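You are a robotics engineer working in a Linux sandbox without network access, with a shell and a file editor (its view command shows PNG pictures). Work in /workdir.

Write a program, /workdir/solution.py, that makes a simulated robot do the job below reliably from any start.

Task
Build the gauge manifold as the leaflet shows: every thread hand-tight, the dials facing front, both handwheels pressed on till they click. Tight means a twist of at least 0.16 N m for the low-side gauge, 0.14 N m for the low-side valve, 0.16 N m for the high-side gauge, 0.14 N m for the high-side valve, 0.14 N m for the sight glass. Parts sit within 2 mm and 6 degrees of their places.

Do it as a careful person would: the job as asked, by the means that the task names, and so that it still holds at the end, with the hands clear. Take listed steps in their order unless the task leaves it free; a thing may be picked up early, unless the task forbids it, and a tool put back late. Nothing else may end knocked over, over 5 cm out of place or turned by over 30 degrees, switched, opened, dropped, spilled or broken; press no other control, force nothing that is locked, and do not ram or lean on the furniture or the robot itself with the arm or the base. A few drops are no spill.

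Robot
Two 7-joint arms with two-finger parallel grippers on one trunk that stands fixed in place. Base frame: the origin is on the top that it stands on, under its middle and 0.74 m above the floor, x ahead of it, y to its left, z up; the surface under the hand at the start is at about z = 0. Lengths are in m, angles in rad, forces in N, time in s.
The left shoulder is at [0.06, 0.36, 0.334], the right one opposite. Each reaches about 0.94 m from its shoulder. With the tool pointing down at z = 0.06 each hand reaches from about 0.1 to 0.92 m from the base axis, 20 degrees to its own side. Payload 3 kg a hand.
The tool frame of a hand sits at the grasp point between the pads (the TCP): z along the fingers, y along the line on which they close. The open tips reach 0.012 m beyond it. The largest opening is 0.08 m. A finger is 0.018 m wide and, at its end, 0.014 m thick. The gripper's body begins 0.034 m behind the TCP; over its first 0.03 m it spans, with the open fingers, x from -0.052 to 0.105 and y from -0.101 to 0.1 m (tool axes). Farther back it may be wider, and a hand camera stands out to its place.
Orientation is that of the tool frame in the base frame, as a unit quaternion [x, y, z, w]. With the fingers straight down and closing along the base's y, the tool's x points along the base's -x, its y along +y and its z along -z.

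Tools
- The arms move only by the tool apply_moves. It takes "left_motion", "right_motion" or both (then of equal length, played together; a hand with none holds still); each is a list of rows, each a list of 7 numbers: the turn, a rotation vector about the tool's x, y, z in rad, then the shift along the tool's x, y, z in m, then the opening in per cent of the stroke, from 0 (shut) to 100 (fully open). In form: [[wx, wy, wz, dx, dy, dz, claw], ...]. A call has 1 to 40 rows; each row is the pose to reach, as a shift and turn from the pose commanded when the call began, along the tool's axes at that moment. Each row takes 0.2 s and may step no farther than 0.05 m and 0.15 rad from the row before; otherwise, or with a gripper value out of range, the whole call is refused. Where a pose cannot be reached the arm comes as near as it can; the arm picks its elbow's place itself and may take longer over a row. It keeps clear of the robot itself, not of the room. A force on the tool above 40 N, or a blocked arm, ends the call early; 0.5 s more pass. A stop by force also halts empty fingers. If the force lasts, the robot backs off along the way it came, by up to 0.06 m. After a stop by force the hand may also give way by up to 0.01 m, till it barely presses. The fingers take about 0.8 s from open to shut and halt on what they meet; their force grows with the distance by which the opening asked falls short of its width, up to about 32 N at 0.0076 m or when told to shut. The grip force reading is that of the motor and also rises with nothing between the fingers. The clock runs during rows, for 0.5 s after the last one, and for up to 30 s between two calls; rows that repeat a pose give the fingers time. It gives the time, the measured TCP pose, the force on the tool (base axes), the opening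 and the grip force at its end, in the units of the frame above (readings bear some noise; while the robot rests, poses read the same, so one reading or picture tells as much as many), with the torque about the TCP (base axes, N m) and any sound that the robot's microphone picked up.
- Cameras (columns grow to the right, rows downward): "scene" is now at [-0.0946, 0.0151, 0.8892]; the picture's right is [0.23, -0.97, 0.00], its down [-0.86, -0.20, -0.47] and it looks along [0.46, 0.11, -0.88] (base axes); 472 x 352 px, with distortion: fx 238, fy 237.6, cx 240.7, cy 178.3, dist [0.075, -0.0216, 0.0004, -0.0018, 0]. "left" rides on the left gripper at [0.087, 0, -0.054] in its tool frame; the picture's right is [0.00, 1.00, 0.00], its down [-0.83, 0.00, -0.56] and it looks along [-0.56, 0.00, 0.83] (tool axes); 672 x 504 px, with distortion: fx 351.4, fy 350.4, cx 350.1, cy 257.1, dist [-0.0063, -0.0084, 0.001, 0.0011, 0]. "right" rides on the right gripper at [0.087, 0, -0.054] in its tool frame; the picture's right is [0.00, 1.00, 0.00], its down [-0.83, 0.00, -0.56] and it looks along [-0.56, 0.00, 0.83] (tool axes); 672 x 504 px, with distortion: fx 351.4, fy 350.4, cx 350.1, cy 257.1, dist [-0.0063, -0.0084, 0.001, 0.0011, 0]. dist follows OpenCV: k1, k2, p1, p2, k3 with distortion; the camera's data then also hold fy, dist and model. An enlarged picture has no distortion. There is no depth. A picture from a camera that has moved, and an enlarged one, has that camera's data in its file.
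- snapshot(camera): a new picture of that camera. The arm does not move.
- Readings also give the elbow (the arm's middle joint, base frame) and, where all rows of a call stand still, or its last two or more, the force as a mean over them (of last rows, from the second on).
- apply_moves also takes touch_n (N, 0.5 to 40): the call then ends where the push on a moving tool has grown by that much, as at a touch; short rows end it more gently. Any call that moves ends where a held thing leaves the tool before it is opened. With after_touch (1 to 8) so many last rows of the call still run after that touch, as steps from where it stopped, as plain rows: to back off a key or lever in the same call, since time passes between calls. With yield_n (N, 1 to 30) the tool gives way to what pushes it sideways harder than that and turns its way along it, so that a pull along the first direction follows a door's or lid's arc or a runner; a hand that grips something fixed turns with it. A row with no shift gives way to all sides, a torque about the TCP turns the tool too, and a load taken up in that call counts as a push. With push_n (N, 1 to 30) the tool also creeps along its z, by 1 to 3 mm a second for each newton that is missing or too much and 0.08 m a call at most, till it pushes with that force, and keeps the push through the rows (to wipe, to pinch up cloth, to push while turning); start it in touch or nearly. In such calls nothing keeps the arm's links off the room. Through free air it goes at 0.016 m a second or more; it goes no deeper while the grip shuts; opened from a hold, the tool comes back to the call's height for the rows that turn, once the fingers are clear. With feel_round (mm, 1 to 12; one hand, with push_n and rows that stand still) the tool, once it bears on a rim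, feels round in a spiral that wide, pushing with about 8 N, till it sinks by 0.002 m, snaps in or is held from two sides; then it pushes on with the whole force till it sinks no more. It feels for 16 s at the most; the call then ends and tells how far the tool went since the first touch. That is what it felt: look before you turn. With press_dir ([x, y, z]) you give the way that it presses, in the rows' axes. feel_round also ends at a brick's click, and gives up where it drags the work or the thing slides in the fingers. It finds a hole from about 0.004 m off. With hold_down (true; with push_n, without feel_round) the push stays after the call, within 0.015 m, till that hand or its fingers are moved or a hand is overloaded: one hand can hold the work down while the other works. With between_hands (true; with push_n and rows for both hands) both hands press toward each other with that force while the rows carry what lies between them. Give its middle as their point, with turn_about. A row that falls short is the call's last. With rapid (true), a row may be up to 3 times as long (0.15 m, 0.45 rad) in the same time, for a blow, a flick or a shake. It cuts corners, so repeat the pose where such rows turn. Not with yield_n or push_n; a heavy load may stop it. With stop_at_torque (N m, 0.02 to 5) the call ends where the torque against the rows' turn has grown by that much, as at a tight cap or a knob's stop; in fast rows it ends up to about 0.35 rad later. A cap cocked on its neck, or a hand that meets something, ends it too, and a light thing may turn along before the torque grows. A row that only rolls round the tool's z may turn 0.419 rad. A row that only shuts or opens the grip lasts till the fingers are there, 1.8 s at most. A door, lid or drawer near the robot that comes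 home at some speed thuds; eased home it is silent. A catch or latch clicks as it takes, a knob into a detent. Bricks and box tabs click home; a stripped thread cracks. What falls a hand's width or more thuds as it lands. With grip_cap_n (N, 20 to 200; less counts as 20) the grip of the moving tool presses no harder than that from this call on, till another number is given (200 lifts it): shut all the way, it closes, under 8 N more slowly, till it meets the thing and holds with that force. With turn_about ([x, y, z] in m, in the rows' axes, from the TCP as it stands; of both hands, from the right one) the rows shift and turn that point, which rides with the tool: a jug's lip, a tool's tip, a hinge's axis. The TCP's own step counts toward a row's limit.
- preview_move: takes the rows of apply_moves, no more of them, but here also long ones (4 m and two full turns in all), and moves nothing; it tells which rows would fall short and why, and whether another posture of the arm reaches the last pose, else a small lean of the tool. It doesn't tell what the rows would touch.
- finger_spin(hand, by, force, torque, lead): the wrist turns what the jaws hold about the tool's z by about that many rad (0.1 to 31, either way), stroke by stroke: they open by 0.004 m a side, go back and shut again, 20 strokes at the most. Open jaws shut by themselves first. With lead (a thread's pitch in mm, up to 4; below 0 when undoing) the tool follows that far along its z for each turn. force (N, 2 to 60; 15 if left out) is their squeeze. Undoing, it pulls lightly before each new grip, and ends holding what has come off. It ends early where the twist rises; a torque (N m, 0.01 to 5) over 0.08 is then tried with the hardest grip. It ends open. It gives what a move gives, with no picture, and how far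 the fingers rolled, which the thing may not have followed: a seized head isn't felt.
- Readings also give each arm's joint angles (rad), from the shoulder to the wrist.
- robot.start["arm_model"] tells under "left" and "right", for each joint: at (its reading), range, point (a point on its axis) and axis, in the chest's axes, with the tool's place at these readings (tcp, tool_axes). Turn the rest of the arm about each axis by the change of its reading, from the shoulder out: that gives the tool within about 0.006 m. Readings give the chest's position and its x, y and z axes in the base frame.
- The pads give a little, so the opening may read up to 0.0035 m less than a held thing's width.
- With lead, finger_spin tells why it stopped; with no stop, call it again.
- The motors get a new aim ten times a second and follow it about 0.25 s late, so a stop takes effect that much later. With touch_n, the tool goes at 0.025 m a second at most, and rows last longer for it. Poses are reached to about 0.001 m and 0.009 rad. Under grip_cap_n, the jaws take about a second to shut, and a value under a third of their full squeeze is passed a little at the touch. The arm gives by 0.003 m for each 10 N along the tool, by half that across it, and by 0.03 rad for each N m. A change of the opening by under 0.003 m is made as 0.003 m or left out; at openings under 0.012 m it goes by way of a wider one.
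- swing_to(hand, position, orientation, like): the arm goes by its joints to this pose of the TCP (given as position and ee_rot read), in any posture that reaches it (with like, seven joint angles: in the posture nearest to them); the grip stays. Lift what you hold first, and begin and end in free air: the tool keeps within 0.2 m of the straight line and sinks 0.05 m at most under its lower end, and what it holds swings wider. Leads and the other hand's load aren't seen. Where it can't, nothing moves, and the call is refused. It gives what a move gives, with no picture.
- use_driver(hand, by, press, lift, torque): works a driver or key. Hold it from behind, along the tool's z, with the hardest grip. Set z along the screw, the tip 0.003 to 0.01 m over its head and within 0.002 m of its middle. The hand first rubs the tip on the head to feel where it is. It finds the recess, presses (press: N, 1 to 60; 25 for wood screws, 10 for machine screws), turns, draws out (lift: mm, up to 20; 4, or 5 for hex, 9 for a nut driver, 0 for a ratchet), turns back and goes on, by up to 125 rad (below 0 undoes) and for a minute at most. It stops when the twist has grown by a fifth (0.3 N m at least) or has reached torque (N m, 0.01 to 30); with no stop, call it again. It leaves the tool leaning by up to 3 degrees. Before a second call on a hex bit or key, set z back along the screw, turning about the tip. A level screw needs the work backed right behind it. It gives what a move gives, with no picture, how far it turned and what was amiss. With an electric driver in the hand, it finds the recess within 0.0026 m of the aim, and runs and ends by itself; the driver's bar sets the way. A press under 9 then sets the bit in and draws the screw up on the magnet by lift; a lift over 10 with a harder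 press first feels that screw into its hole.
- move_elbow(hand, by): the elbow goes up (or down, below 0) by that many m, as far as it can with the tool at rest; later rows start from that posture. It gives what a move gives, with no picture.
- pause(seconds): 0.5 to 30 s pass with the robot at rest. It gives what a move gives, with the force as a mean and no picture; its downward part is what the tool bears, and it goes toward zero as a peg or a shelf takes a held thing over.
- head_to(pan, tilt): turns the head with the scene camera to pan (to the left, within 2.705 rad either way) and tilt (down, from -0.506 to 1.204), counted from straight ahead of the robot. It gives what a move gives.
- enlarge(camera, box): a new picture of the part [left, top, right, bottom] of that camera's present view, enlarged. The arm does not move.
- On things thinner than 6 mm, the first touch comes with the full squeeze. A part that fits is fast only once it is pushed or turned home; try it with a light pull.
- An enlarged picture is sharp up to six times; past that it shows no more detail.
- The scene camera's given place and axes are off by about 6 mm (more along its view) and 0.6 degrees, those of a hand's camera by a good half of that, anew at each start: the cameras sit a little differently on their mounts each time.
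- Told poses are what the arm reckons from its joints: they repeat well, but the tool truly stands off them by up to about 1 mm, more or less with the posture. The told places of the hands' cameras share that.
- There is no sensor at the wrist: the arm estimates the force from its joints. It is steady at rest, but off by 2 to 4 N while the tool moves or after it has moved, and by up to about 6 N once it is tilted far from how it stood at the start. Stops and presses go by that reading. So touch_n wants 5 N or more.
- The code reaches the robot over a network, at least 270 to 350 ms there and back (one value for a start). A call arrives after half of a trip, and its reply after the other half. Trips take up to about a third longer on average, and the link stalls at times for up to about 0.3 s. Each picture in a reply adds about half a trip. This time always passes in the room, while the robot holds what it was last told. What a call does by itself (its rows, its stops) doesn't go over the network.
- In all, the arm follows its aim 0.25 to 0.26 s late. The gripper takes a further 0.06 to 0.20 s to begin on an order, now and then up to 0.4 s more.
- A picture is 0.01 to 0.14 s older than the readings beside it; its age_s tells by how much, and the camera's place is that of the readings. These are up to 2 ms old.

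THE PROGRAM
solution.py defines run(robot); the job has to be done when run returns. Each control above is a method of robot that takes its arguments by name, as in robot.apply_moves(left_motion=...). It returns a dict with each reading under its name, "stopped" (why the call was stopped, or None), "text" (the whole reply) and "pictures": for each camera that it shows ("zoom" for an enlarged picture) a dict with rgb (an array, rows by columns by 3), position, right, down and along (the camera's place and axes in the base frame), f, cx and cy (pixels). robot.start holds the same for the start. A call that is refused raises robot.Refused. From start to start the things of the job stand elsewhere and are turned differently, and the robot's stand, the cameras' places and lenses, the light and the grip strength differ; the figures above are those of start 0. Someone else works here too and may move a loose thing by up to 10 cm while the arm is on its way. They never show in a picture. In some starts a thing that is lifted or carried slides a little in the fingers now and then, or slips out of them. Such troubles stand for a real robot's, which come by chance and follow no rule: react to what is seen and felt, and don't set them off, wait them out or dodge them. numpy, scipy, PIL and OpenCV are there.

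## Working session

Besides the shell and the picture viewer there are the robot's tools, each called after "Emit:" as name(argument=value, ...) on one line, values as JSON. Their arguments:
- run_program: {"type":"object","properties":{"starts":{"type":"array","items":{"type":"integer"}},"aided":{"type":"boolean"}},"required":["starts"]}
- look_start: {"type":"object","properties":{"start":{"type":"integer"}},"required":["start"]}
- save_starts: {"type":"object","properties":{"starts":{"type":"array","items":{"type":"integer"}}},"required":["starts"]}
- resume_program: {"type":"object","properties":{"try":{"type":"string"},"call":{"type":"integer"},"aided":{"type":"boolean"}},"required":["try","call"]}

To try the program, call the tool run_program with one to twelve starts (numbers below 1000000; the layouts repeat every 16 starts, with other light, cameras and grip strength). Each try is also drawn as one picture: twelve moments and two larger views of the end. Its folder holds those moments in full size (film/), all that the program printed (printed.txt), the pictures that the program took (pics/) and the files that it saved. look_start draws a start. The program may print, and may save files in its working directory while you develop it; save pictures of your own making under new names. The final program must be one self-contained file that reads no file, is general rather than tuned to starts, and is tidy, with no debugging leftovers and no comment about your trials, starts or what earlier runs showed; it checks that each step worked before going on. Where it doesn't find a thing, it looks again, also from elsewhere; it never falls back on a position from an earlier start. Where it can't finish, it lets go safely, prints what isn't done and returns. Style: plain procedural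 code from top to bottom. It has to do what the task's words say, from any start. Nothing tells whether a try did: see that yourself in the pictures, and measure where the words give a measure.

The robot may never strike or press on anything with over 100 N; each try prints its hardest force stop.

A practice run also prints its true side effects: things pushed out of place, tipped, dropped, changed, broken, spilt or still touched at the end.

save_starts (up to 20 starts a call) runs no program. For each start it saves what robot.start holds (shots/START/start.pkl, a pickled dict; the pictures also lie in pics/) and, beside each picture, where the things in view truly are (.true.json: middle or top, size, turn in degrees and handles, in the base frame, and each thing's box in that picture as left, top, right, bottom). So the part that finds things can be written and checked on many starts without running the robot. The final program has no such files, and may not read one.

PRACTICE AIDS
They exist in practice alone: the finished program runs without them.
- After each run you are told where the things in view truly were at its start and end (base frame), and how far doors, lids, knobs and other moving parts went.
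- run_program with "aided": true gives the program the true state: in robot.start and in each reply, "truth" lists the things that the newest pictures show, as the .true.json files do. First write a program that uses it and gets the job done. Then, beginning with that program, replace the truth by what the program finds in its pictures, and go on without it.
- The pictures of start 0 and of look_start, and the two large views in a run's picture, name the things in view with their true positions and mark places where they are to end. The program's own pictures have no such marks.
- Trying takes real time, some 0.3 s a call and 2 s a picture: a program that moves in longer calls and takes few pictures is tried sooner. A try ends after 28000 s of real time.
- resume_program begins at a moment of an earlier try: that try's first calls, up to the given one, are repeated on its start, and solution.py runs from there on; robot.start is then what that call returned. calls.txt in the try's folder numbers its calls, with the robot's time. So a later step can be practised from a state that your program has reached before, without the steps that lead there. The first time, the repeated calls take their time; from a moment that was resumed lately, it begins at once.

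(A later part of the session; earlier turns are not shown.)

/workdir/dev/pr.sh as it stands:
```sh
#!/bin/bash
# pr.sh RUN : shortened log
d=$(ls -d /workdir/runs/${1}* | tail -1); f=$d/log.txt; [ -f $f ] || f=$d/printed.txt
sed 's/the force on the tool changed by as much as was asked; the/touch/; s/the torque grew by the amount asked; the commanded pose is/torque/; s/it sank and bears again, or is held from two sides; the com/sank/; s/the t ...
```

Emit:
run_program(starts=[48,49,50,51,52,53,56,58], aided=true)

```text
start 48: the program ran to its end; ended at 1272 s after 602 calls; force stops 0; side effects: none; picture: runs/034_start48/film.png
truly, at the start (base frame, m): sight glass middle [0.256, -0.191, 0.011], turned -19.0 degrees; low-side valve middle [0.349, 0.123, 0.011], turned -58.0 degrees; high-side valve middle [0.106, 0.148, 0.011], turned -44.0 degrees; low-side handwheel middle [0.129, 0.219, 0.008], turned -48.0 degrees; high-side handwheel middle [0.145, 0.016, 0.008], turned 65.0 degrees; low-side gauge middle [0.388, 0.4, 0.013], turned 67.0 degrees; high-side gauge middle [0.323, -0.028, 0.013], turned -110.0 degrees; leaflet middle [0.518, 0.118, 0.133], turned -88.0 degrees; hose chart middle [0.539, -0.5, 0.133], turned -90.0 degrees; blue coupling middle [0.252, -0.312, 0.008], turned -173.0 degrees; green coupling middle [0.207, -0.227, 0.008], turned -173.0 degrees; red coupling middle [0.162, -0.292, 0.008], turned -173.0 degrees
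truly, at the end (base frame, m): sight glass middle [0.255, 0.12, 0.048], turned 129.0 degrees; high-side valve middle [0.255, 0.002, 0.056], turned 50.0 degrees; low-side handwheel middle [0.255, 0.238, 0.074], turned 30.0 degrees; high-side handwheel middle [0.255, 0.002, 0.074], turned 121.0 degrees; low-side gauge middle [0.255, 0.172, 0.082], turned -89.0 degrees; high-side gauge middle [0.255, 0.068, 0.082], turned -89.0 degrees
The gauge manifold is built.

start 49: the program ran to its end; ended at 1125 s after 546 calls; force stops 0; side effects: none; picture: runs/034_start49/film.png
truly, at the start (base frame, m): sight glass middle [0.481, 0.068, 0.011], turned -56.0 degrees; low-side valve middle [0.384, 0.365, 0.011], turned 171.0 degrees; high-side valve middle [0.114, -0.098, 0.011], turned 180.0 degrees; low-side handwheel middle [0.184, 0.122, 0.008], turned -94.0 degrees; high-side handwheel middle [0.227, -0.027, 0.008], turned 101.0 degrees; low-side gauge middle [0.439, 0.188, 0.013], turned -116.0 degrees; high-side gauge middle [0.41, -0.125, 0.052], turned -90.0 degrees; leaflet middle [0.621, 0.032, 0.133], turned -90.0 degrees; blue coupling middle [0.352, -0.363, 0.008], turned -173.0 degrees; green coupling middle [0.307, -0.278, 0.008], turned -173.0 degrees; red coupling middle [0.262, -0.343, 0.008], turned -173.0 degrees; hose chart middle [0.639, -0.55, 0.133], turned -90.0 degrees; yellow coupling middle [0.217, -0.233, 0.008], turned -173.0 degrees
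truly, at the end (base frame, m): sight glass middle [0.355, 0.07, 0.048], turned 40.0 degrees; low-side valve middle [0.355, 0.188, 0.056], turned -142.0 degrees; high-side valve middle [0.355, -0.048, 0.056], turned 47.0 degrees; low-side handwheel middle [0.355, 0.188, 0.074], turned -116.0 degrees; high-side handwheel middle [0.355, -0.048, 0.074], turned 106.0 degrees; low-side gauge middle [0.355, 0.122, 0.082], turned -89.0 degrees; high-side gauge middle [0.355, 0.018, 0.082], turned -89.0 degrees
The gauge manifold is built.

start 50: the program ran to its end; ended at 1031 s after 525 calls; force stops 0; side effects: none; picture: runs/034_start50/film.png
truly, at the start (base frame, m): sight glass middle [0.432, -0.032, 0.011], turned 29.0 degrees; low-side valve middle [0.18, 0.143, 0.011], turned -13.0 degrees; high-side valve middle [0.253, 0.087, 0.011], turned -124.0 degrees; low-side handwheel middle [0.175, 0.057, 0.008], turned 66.0 degrees; high-side handwheel middle [0.261, -0.004, 0.008], turned -40.0 degrees; low-side gauge middle [0.452, 0.194, 0.013], turned 169.0 degrees; high-side gauge middle [0.41, -0.125, 0.052], turned -90.0 degrees; leaflet middle [0.612, 0.014, 0.133], turned -88.0 degrees; hose chart middle [0.639, -0.55, 0.133], turned -90.0 degrees; blue coupling middle [0.352, -0.363, 0.008], turned -173.0 degrees; green coupling middle [0.307, -0.278, 0.008], turned -173.0 degrees
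truly, at the end (base frame, m): sight glass middle [0.355, 0.07, 0.048], turned 113.0 degrees; low-side valve middle [0.355, 0.188, 0.056], turned -51.0 degrees; high-side valve middle [0.355, -0.048, 0.056], turned 47.0 degrees; low-side handwheel middle [0.355, 0.188, 0.074], turned 55.0 degrees; high-side handwheel middle [0.355, -0.048, 0.074], turned 119.0 degrees; low-side gauge middle [0.355, 0.122, 0.082], turned -89.0 degrees; high-side gauge middle [0.355, 0.018, 0.082], turned -89.0 degrees
The gauge manifold is built.

start 51: the program ran to its end; ended at 1194 s after 597 calls; force stops 0; side effects: none; picture: runs/034_start51/film.png
truly, at the start (base frame, m): sight glass middle [0.49, -0.138, 0.011], turned -42.0 degrees; low-side valve middle [0.448, 0.061, 0.011], turned -89.0 degrees; high-side valve middle [0.464, -0.018, 0.011], turned 168.0 degrees; low-side handwheel middle [0.193, 0.174, 0.008], turned -111.0 degrees; high-side handwheel middle [0.234, 0.102, 0.008], turned 88.0 degrees; low-side gauge middle [0.41, 0.315, 0.052], turned -90.0 degrees; high-side gauge middle [0.435, -0.002, 0.026], turned -28.0 degrees; leaflet middle [0.616, 0.132, 0.133], turned -90.0 degrees; hose chart middle [0.639, -0.5, 0.133], turned -90.0 degrees; blue coupling middle [0.352, -0.313, 0.008], turned -173.0 degrees; green coupling middle [0.307, -0.228, 0.008], turned -173.0 degrees
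truly, at the end (base frame, m): sight glass middle [0.355, 0.12, 0.048], turned -177.0 degrees; low-side valve middle [0.355, 0.238, 0.056], turned -58.0 degrees; high-side valve middle [0.355, 0.002, 0.056], turned 36.0 degrees; low-side handwheel middle [0.355, 0.238, 0.074], turned -118.0 degrees; high-side handwheel middle [0.355, 0.002, 0.074], turned 79.0 degrees; low-side gauge middle [0.355, 0.172, 0.082], turned -89.0 degrees; high-side gauge middle [0.355, 0.068, 0.082], turned -89.0 degrees
The gauge manifold is built.

start 52: the program ran to its end; ended at 1115 s after 587 calls; force stops 0; side effects: none; picture: runs/034_start52/film.png
truly, at the start (base frame, m): sight glass middle [0.243, -0.004, 0.011], turned 21.0 degrees; low-side valve middle [0.164, 0.191, 0.011], turned 127.0 degrees; high-side valve middle [0.452, -0.002, 0.011], turned 118.0 degrees; low-side handwheel middle [0.201, 0.106, 0.008], turned -106.0 degrees; high-side handwheel middle [0.221, -0.127, 0.008], turned -77.0 degrees; low-side gauge middle [0.41, 0.165, 0.052], turned -90.0 degrees; high-side gauge middle [0.399, -0.172, 0.046], turned -81.0 degrees; leaflet middle [0.613, -0.076, 0.133], turned -89.0 degrees; green coupling middle [0.307, -0.378, 0.008], turned -173.0 degrees; blue coupling middle [0.352, -0.463, 0.008], turned -173.0 degrees; red coupling middle [0.262, -0.443, 0.008], turned -173.0 degrees; yellow coupling middle [0.217, -0.333, 0.008], turned -173.0 degrees
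truly, at the end (base frame, m): sight glass middle [0.355, -0.03, 0.048], turned -38.0 degrees; high-side valve middle [0.355, -0.148, 0.056], turned -174.0 degrees; low-side handwheel middle [0.355, 0.088, 0.074], turned -100.0 degrees; high-side handwheel middle [0.355, -0.148, 0.074], turned -83.0 degrees; low-side gauge middle [0.355, 0.022, 0.082], turned -89.0 degrees; high-side gauge middle [0.355, -0.082, 0.082], turned -88.0 degrees
The gauge manifold is built.

start 53: the program ran to its end; ended at 1425 s after 670 calls; force stops 0; side effects: none; picture: runs/034_start53/film.png
truly, at the start (base frame, m): sight glass middle [0.174, -0.078, 0.011], turned 156.0 degrees; low-side valve middle [0.304, 0.002, 0.013], turned 161.0 degrees; high-side valve middle [0.144, -0.206, 0.011], turned 145.0 degrees; low-side handwheel middle [0.262, 0.163, 0.008], turned -41.0 degrees; high-side handwheel middle [0.226, 0.058, 0.008], turned 73.0 degrees; low-side gauge middle [0.442, 0.082, 0.013], turned 159.0 degrees; high-side gauge middle [0.453, -0.05, 0.013], turned 142.0 degrees; leaflet middle [0.632, 0.028, 0.133], turned -90.0 degrees; hose chart middle [0.639, -0.55, 0.133], turned -90.0 degrees; blue coupling middle [0.352, -0.363, 0.008], turned -173.0 degrees
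truly, at the end (base frame, m): sight glass middle [0.355, 0.07, 0.048], turned -119.0 degrees; high-side valve middle [0.355, -0.048, 0.056], turned 60.0 degrees; low-side handwheel middle [0.355, 0.188, 0.074], turned 58.0 degrees; high-side handwheel middle [0.355, -0.048, 0.074], turned 71.0 degrees; low-side gauge middle [0.355, 0.122, 0.082], turned -89.0 degrees; high-side gauge middle [0.355, 0.018, 0.082], turned -89.0 degrees
The gauge manifold is built.

start 56: the program ran to its end; ended at 1081 s after 560 calls; force stops 0; side effects: none; picture: runs/034_start56/film.png
truly, at the start (base frame, m): sight glass middle [0.366, -0.163, 0.011], turned -138.0 degrees; low-side valve middle [0.34, 0.368, 0.011], turned -178.0 degrees; high-side valve middle [0.416, 0.243, 0.011], turned 13.0 degrees; low-side handwheel middle [0.259, 0.209, 0.008], turned -82.0 degrees; high-side handwheel middle [0.273, 0.037, 0.008], turned 9.0 degrees; low-side gauge middle [0.41, 0.315, 0.052], turned -90.0 degrees; high-side gauge middle [0.43, -0.047, 0.046], turned 94.0 degrees; leaflet middle [0.593, 0.173, 0.133], turned -97.0 degrees; hose chart middle [0.639, -0.5, 0.133], turned -90.0 degrees
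truly, at the end (base frame, m): sight glass middle [0.355, 0.12, 0.048], turned -41.0 degrees; high-side valve middle [0.355, 0.002, 0.056], turned 171.0 degrees; low-side handwheel middle [0.355, 0.238, 0.074], turned -90.0 degrees; high-side handwheel middle [0.355, 0.002, 0.074], turned 138.0 degrees; low-side gauge middle [0.355, 0.172, 0.082], turned -89.0 degrees; high-side gauge middle [0.355, 0.068, 0.082], turned -89.0 degrees
The gauge manifold is built.

start 58: the program ran to its end; ended at 1122 s after 544 calls; force stops 0; side effects: none; picture: runs/034_start58/film.png
truly, at the start (base frame, m): sight glass middle [0.389, 0.022, 0.011], turned -121.0 degrees; low-side valve middle [0.259, 0.164, 0.011], turned 77.0 degrees; high-side valve middle [0.367, -0.099, 0.011], turned 56.0 degrees; low-side handwheel middle [0.155, 0.032, 0.008], turned -101.0 degrees; high-side handwheel middle [0.168, -0.045, 0.008], turned -159.0 degrees; low-side gauge middle [0.363, 0.119, 0.019], turned 150.0 degrees; high-side gauge middle [0.344, -0.203, 0.046], turned -176.0 degrees; leaflet middle [0.556, -0.036, 0.133], turned -97.0 degrees; hose chart middle [0.589, -0.6, 0.133], turned -90.0 degrees; blue coupling middle [0.302, -0.412, 0.008], turned -173.0 degrees
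truly, at the end (base frame, m): sight glass middle [0.305, 0.02, 0.048], turned -38.0 degrees; high-side valve middle [0.305, -0.098, 0.056], turned -10.0 degrees; low-side handwheel middle [0.305, 0.138, 0.074], turned -92.0 degrees; high-side handwheel middle [0.305, -0.098, 0.074], turned 110.0 degrees; low-side gauge middle [0.305, 0.072, 0.082], turned -89.0 degrees; high-side gauge middle [0.305, -0.032, 0.082], turned -89.0 degrees
The gauge manifold is built.
```

```bash
cd /workdir; for s in 48 49 50 51 52 53 56 58; do echo == $s; dev/pr.sh 034_start$s 150 | grep  "!!\|plan_push\|BUG\|limit\|MISSING\|REFUSED\|turned\|snap" | cut -c1-140; done
```

```text
== 48
[272s #124] screw_in sight glass turned 3.43
[328s #150] !! low valve - it slipped out of the fingers
[526s #242] screw_in low valve turned 2.98
[563s #265] REFUSED swing_to was refused: it found no way there; nothing moved from [1.26 0.337 0.145 2.382 1.559 0.532 0.691] [0.1072 0.146
[664s #312] screw_in high valve turned 2.99
[729s #348] stop {'push_n': 30} None ['heard: snap'] z 0.0951 w 0.0 F [-5.4, -13.1, 29.7]
[796s #386] stop {'push_n': 30} None ['heard: snap'] z 0.0949 w 0.0 F [-6.0, -7.4, 29.0]
[837s #406] !! low gauge - it slipped out of the fingers
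[1023s #491] screw_in low gauge turned 3.00
[1254s #595] screw_in high gauge turned 3.00
[1272s #601] !! The gauge manifold is built.
== 49
[250s #110] screw_in sight glass turned 3.06
[406s #176] screw_in low valve turned 3.00
[645s #309] screw_in high valve turned 2.91
[699s #341] stop {'push_n': 30} None ['heard: snap'] z 0.0949 w 0.0 F [-4.9, -13.5, 29.4]
[754s #375] stop {'touch_n': 6} touch ['heard: snap'] z 0.0956 w 0.0 F [0.0, -0.8, 0.0]
[969s #476] screw_in low gauge turned 3.01
[1106s #540] screw_in high gauge turned 3.00
[1125s #546] !! The gauge manifold is built.
== 50
[242s #108] screw_in sight glass turned 3.33
[371s #173] screw_in low valve turned 3.02
[566s #286] screw_in high valve turned 2.87
[623s #320] !! low wheel - it did not click
[654s #338] stop {'push_n': 30} None ['heard: snap'] z 0.0948 w 0.0 F [-4.8, -9.8, 30.4]
[718s #373] stop {'push_n': 30} None ['heard: snap'] z 0.0946 w 0.0 F [-6.8, 10.6, 32.2]
[875s #455] screw_in low gauge turned 3.00
[1012s #519] screw_in high gauge turned 3.00
[1031s #525] !! The gauge manifold is built.
== 51
[274s #126] screw_in sight glass turned 3.01
[500s #256] screw_in low valve turned 2.91
[531s #272] !! high valve - it is no longer where it was
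[564s #289] !! high valve - it is no longer where it was
[746s #374] screw_in high valve turned 3.03
[811s #411] stop {'push_n': 30} None ['heard: snap'] z 0.0943 w 0.0 F [-5.9, -14.7, 29.5]
[864s #445] stop {'push_n': 30} None ['heard: snap'] z 0.0943 w 0.0 F [-6.1, -10.0, 30.4]
[985s #507] screw_in low gauge turned 3.00
[1176s #591] screw_in high gauge turned 3.00
[1194s #597] !! The gauge manifold is built.
== 52
[237s #109] screw_in sight glass turned 3.05
[316s #147] REFUSED swing_to was refused: it found no way there; nothing moved from [0.838 0.162 0.11 2.653 1.119 0.78 0.476] [ 0.2102 -0.01
[472s #238] screw_in low valve turned 2.90
[702s #370] screw_in high valve turned 2.91
[761s #403] stop {'push_n': 30} None ['heard: snap'] z 0.0946 w 0.0 F [-5.2, -12.2, 28.8]
[817s #438] stop {'push_n': 30} None ['heard: snap'] z 0.0947 w 0.0 F [-9.8, 13.2, 30.7]
[937s #500] screw_in low gauge turned 3.00
[1098s #580] screw_in high gauge turned 3.00
[1115s #586] !! The gauge manifold is built.
== 53
[227s #107] screw_in sight glass turned 3.07
[430s #198] screw_in low valve turned 3.00
[600s #283] screw_in high valve turned 2.96
[659s #317] stop {'push_n': 30} None ['heard: snap'] z 0.0945 w 0.0 F [-6.7, -12.3, 28.7]
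[720s #352] stop {'push_n': 30} None ['heard: snap'] z 0.0948 w 0.0 F [-6.4, -9.6, 30.4]
[795s #388] !! low gauge - it slipped out of the fingers
[1096s #531] screw_in low gauge turned 3.01
[1215s #572] !! high gauge - it would not go in
[1405s #664] screw_in high gauge turned 3.00
[1425s #670] !! The gauge manifold is built.
== 56
[250s #116] screw_in sight glass turned 3.06
[482s #247] screw_in low valve turned 2.99
[550s #285] REFUSED swing_to was refused: it found no way there; nothing moved from [ 0.951 0.257 0.248 2.447 0.017 0.96 -2.993] [ 0.1821 -0
[664s #343] screw_in high valve turned 2.99
[718s #376] stop {'push_n': 30} None ['heard: snap'] z 0.0952 w 0.0 F [-6.0, -13.7, 29.0]
[782s #412] stop {'push_n': 30} None ['heard: snap'] z 0.0949 w 0.0 F [-5.1, -6.9, 29.3]
[899s #474] screw_in low gauge turned 3.01
[1064s #553] screw_in high gauge turned 3.00
[1081s #559] !! The gauge manifold is built.
== 58
[234s #108] screw_in sight glass turned 3.06
[404s #189] screw_in low valve turned 2.99
[442s #209] !! high valve - it slipped out of the fingers
[514s #247] REFUSED swing_to was refused: it found no way there; nothing moved from [1.089 0.326 0.161 2.402 1.229 0.684 0.654] [ 0.1467 -0.
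[638s #306] screw_in high valve turned 2.98
[698s #339] stop {'push_n': 30} None ['heard: snap'] z 0.0948 w 0.0 F [-6.5, -12.3, 31.3]
[763s #374] stop {'push_n': 30} None ['heard: snap'] z 0.0948 w 0.0 F [-5.2, 8.9, 30.7]
[932s #456] screw_in low gauge turned 3.01
[1103s #537] screw_in high gauge turned 3.00
[1121s #543] !! The gauge manifold is built.
```

View /workdir/runs/034_start53/film.png

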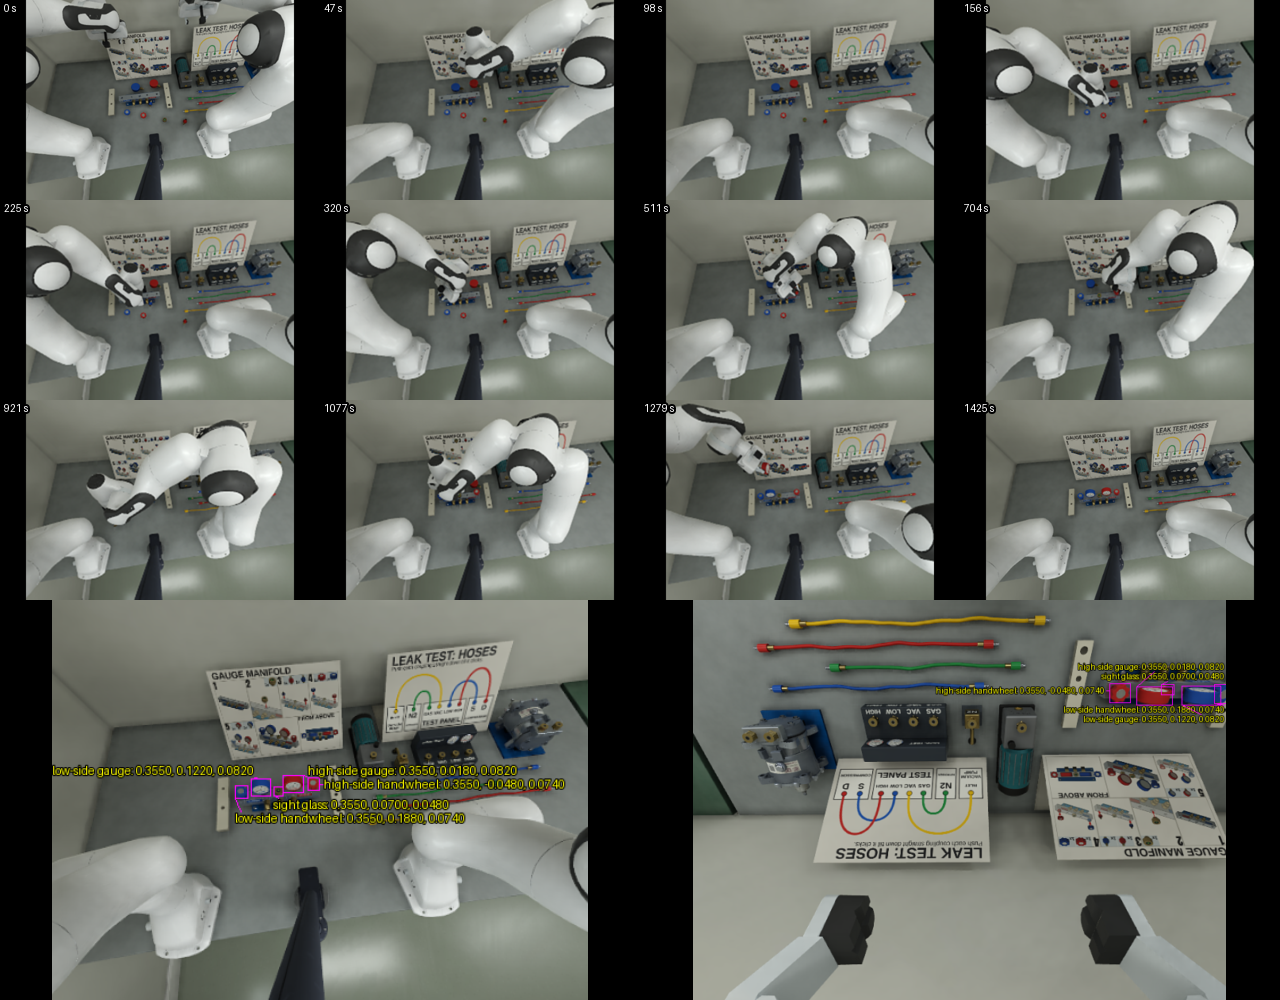

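```bash
cd /workdir && ls && wc -l sol/*.py && cat dev/build.sh && ls runs | tail -20
```

```text
dev
pics
runs
shots
sol
sol_027
sol_030
sol_031
sol_033
solution.py
start0
tmp
  243 sol/a_model.py
  241 sol/b_arm.py
  397 sol/c_vision.py
  183 sol/d_look.py
  244 sol/e_plan.py
  401 sol/f_task.py
 1709 total
#!/bin/bash
cd /workdir; cat sol/[a-f]_*.py > solution.py
if [ "$1" != final ]; then cat dev/hooks.py >> solution.py; for f in "$@"; do cat dev/$f >> solution.py; done; fi
python -c "import ast;ast.parse(open('solution.py').read())"; wc -l solution.py
030_start29
030_start30
030_start31
031_start32
031_start35
031_start39
031_start43
032_start32
033_start32
033_start38
033_start41
033_start43
034_start48
034_start49
034_start50
034_start51
034_start52
034_start53
034_start56
034_start58
```

```bash
cd /workdir && dev/pr.sh 034_start50 200 | tail -80
```

```text
[424s #203] glance high valve p36 0.90 at [ 0.3534 -0.049 0.0597] tilt 1 ERR [-1.6 -1. 0.7] ttilt 0 tyaw 45.0 yaw -135 moved [-0.6 -0.6 0.1]
[424s #203] lower_into True depth 0.0073 off [-1. -0.9]
[428s #206] glance high valve p37 0.94 at [ 0.3546 -0.0475 0.059 ] tilt 0 ERR [-0.4 0.5 -0. ] ttilt 0 tyaw 45.0 yaw -137 moved [-0.1 0.2 -0. ]
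[428s #206] plan_over high valve left sweep 60
[563s #283] stop finger_spin {} tight z 0.0617 w 0.0338 F [1.0, 0.0, 1.3]
[566s #286] glance high valve p38 0.89 at [ 0.3547 -0.0476 0.0568] tilt 1 ERR [-0.3 0.4 0.8] ttilt 0 tyaw 47.0 yaw 41 moved [-0. 0.1 0.8]
[566s #286] screw_in high valve turned 2.87
[566s #286] install high valve DONE
[572s #294] take_stock p39
[585s #299] measure low wheel p41 scores [0.91 0.92] at [0.1746 0.0568 0.0084] tilt 0 ERR [-0.4 -0.2 0.4] ttilt 0 tyaw 66.0 yaw 5
[585s #299] plan low wheel right cost 0.5 lean 0/0 across 0.037 open 0.052 gc 0.1 goal [0.3548 0.1883 0.071 ] 0
[600s #306] pick_up low wheel p42 scores [0.92 0.91 0.92] w 0.0375
[602s #308] glance low wheel p43 0.85 at [0.3555 0.1882 0.1143] tilt 22 ERR [ 0.5 0.2 -3.7] ttilt 0 tyaw 46.0 yaw -15 moved [ 0.5 0.1 -4.3]
[606s #310] stop {'touch_n': 6} touch z 0.0887 w 0.0375 F [1.5, 0.4, 0.1]
[606s #311] glance low wheel p44 0.87 at [0.3562 0.1886 0.0778] tilt 3 ERR [-0.8 -0.4 -4.2] ttilt 22 tyaw 48.0 yaw -15 moved [0.3 0. 0.2]
[606s #311] lower_into True depth 0.0072 off [1.8 0.6]
[610s #314] glance low wheel p45 0.84 at [0.3558 0.1882 0.0815] tilt 3 ERR [-1.2 -0.8 0.5] ttilt 22 tyaw 48.0 yaw -12 moved [ 1. -0. 6.4]
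[610s #314] plan_over low wheel right sweep 0
[617s #317] stop {'touch_n': 6} touch z 0.1062 w 0.0 F [1.8, -0.1, 2.0]
[623s #320] glance low wheel p46 0.89 at [0.3551 0.1879 0.0762] tilt 0 ERR [ 0.1 -0.1 0.2] ttilt 0 tyaw 55.0 yaw 2 moved [ 0.3 -0.4 2.1]
[623s #320] !! low wheel - it did not click
[630s #329] take_stock p47
[642s #334] measure low wheel p49 scores [0.88 0.93] at [0.3549 0.1875 0.0765] tilt 0 ERR [-0.1 -0.5 0.5] ttilt 0 tyaw 55.0 yaw -8
[642s #334] plan_over low wheel right sweep 0
[650s #337] stop {'touch_n': 6} touch z 0.0962 w 0.0 F [2.0, 0.3, 2.1]
[654s #338] stop {'push_n': 30} None ['heard: snap'] z 0.0948 w 0.0 F [-4.8, -9.8, 30.4]
[656s #340] glance low wheel p50 0.89 at [0.3546 0.1879 0.075 ] tilt 0 ERR [-0.4 -0.1 1. ] ttilt 0 tyaw 55.0 yaw 1 moved [-0.2 -0.4 0.9]
[656s #340] install low wheel DONE
[661s #348] take_stock p51
[674s #353] measure high wheel p53 scores [0.91 0.92] at [ 0.2606 -0.0033 0.0085] tilt 0 ERR [-0.4 0.7 0.5] ttilt 0 tyaw -40.0 yaw -9
[674s #353] plan high wheel left cost 0.7 lean 10/10 across 0.037 open 0.052 gc 0.1 goal [ 0.3548 -0.0477 0.071 ] 0
[692s #360] pick_up high wheel p54 scores [0.91 0.91 0.92] w 0.0373
[696s #361] SWING off left [ 1.19 0.18 -0.14 2.59 0.35 0.51 0.59] like [ 1.35 0.08 0.03 2.57 -0.27 0.74 -0.95] got [ 1.23 0.08 0.15 2.57 -0.28 0.74 -0.93]
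[699s #363] glance high wheel p55 0.90 at [ 0.3545 -0.0474 0.1191] tilt 3 ERR [ 0.5 -0.4 1.1] ttilt 0 tyaw 119.0 yaw 150 moved [0.1 0.7 0.2]
[703s #365] stop {'touch_n': 6} touch z 0.0842 w 0.0373 F [0.0, 0.1, 2.5]
[703s #366] glance high wheel p56 0.90 at [ 0.3564 -0.0488 0.0776] tilt 0 ERR [ 1.4 -0.8 1.6] ttilt 3 tyaw 119.0 yaw 150 moved [ 0.5 -0.8 0.5]
[703s #366] lower_into True depth 0.0075 off [ 1.6 -1. ]
[706s #369] glance high wheel p57 0.88 at [ 0.3548 -0.0479 0.0759] tilt 0 ERR [-0.2 0.1 -0.1] ttilt 0 tyaw 119.0 yaw 150 moved [-0. -0.2 0.8]
[706s #369] plan_over high wheel left sweep 0
[714s #372] stop {'touch_n': 6} touch z 0.0961 w 0.0 F [-0.3, 0.7, 1.3]
[718s #373] stop {'push_n': 30} None ['heard: snap'] z 0.0946 w 0.0 F [-6.8, 10.6, 32.2]
[720s #375] glance high wheel p58 0.90 at [ 0.3549 -0.0477 0.0748] tilt 0 ERR [-0.1 0.3 0.8] ttilt 0 tyaw 119.0 yaw -2 moved [0.1 0. 0.7]
[720s #375] install high wheel DONE
[725s #383] take_stock p59
[725s #383] plan low gauge left cost 4.9 lean 41/53 across 0.063 open 0.080 gc 1.3 goal [0.4098 0.2653 0.01 ] 0
[745s #392] pick_up low gauge p60 scores [0.98 0.98 0.98] w 0.0628
[747s #393] SWING off left [0.11 0.18 0.09 2.61 1.42 0.68 0.63] like [-0.09 0.06 -0.35 2.62 0.84 1.18 -0.35] got [-0.23 0.05 -0.21 2.62 0.83 1.17 -0.34]
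[751s #395] glance low gauge p61 0.97 at [0.4092 0.264 0.0947] tilt 1 ERR [-0.8 -1. -1.3] ttilt 2 tyaw -32.0 yaw 60 moved [-0.8 -0.7 -0.9]
[755s #398] glance low gauge p62 0.97 at [0.4104 0.2652 0.0537] tilt 0 ERR [-0.6 -0.8 -1.3] ttilt 3 tyaw -32.0 yaw 60 moved [-0.3 -0.2 -0.2]
[755s #398] lower_into True depth 0.0083 off [0.6 0.3]
[760s #401] glance low gauge p63 0.95 at [0.4099 0.2652 0.0516] tilt 0 ERR [-1.1 0.2 -0.4] ttilt 0 tyaw -32.0 yaw 58 moved [ 0. -0.1 -3.4]
[760s #401] plan low gauge right cost 0.9 lean 0/0 across 0.026 open 0.044 gc 0.0 goal [0.3548 0.1223 0.04 ] 0
[780s #411] pick_up low gauge p64 scores [0.99 0.95] w 0.026
[785s #414] glance low gauge p65 0.98 at [0.3555 0.1219 0.1259] tilt 1 ERR [ 0.5 0.9 -0.1] ttilt 0 tyaw -89.0 yaw 1 moved [-0. 0.2 -0.3]
[790s #416] stop {'touch_n': 6} touch z 0.1191 w 0.026 F [1.5, 0.0, 1.3]
[790s #417] glance low gauge p66 0.98 at [0.355 0.1227 0.0844] tilt 1 ERR [-0. 0.7 -0.6] ttilt 0 tyaw -89.0 yaw 1 moved [-0. 0.1 0. ]
[790s #417] lower_into True depth 0.0076 off [0.4 1. ]
[794s #420] glance low gauge p67 0.99 at [0.3548 0.1223 0.085 ] tilt 0 ERR [-0.2 0.3 0. ] ttilt 0 tyaw -89.0 yaw -0 moved [-0. 0. 0.]
[794s #420] plan_over low gauge right sweep 195
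[872s #452] stop finger_spin {} tight z 0.1174 w 0.0409 F [1.8, 0.5, -0.2]
[875s #455] glance low gauge p68 0.99 at [0.3548 0.1223 0.0818] tilt 0 ERR [-0.2 0.3 -0.2] ttilt 0 tyaw -89.0 yaw 1 moved [ 0. -0. -0.2]
[875s #455] screw_in low gauge turned 3.00
[885s #459] measure low gauge p70 scores [0.97 0.86] at [0.3547 0.1223 0.082 ] tilt 0 ERR [-0.3 0.3 0. ] ttilt 0 tyaw -89.0 yaw -0
[885s #459] install low gauge DONE
[895s #467] take_stock p71
[895s #467] plan high gauge left cost 0.8 lean 0/0 across 0.026 open 0.044 gc 0.0 goal [0.3548 0.0183 0.04 ] 0
[912s #475] pick_up high gauge p72 scores [0.97 0.97 0.88] w 0.026
[916s #478] glance high gauge p73 0.97 at [0.3542 0.0178 0.1248] tilt 1 ERR [-0.8 0.8 -0.2] ttilt 0 tyaw -88.0 yaw 1 moved [ 0. -0.1 -1.1]
[921s #480] stop {'touch_n': 6} touch z 0.1209 w 0.026 F [0.7, -0.2, 1.4]
[921s #481] glance high gauge p74 0.97 at [0.3548 0.0189 0.0847] tilt 0 ERR [-0.2 0.9 -0.3] ttilt 0 tyaw -89.0 yaw 1 moved [-0.1 -0.3 -0.6]
[921s #481] lower_into True depth 0.0073 off [0.2 0.4]
[925s #484] glance high gauge p75 0.99 at [0.3548 0.0183 0.0848] tilt 0 ERR [-0.2 0.3 -0.2] ttilt 0 tyaw -89.0 yaw 1 moved [-0. 0. -0.2]
[925s #484] plan_over high gauge left sweep 195
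[930s #486] SWING off left [ 0.77 -0.03 0.09 2.54 -0.01 0.63 -0.69] like [ 0.87 -0.02 -0.01 2.55 -0. 0.61 0.34] got [ 0.74 -0.02 0.12 2.56 0. 0.61 0.33]
[1009s #516] stop finger_spin {} tight z 0.1165 w 0.0409 F [1.5, 0.9, -0.3]
[1012s #519] glance high gauge p76 0.99 at [0.3548 0.0183 0.0817] tilt 0 ERR [-0.2 0.3 -0.3] ttilt 0 tyaw -89.0 yaw 1 moved [-0. 0. -0.3]
[1012s #519] screw_in high gauge turned 3.00
[1019s #523] measure high gauge p78 scores [0.97 0.98] at [0.3541 0.0182 0.0814] tilt 0 ERR [-0.9 0.2 -0.6] ttilt 0 tyaw -89.0 yaw 3
[1019s #523] install high gauge DONE
[1031s #525] !! The gauge manifold is built.
```

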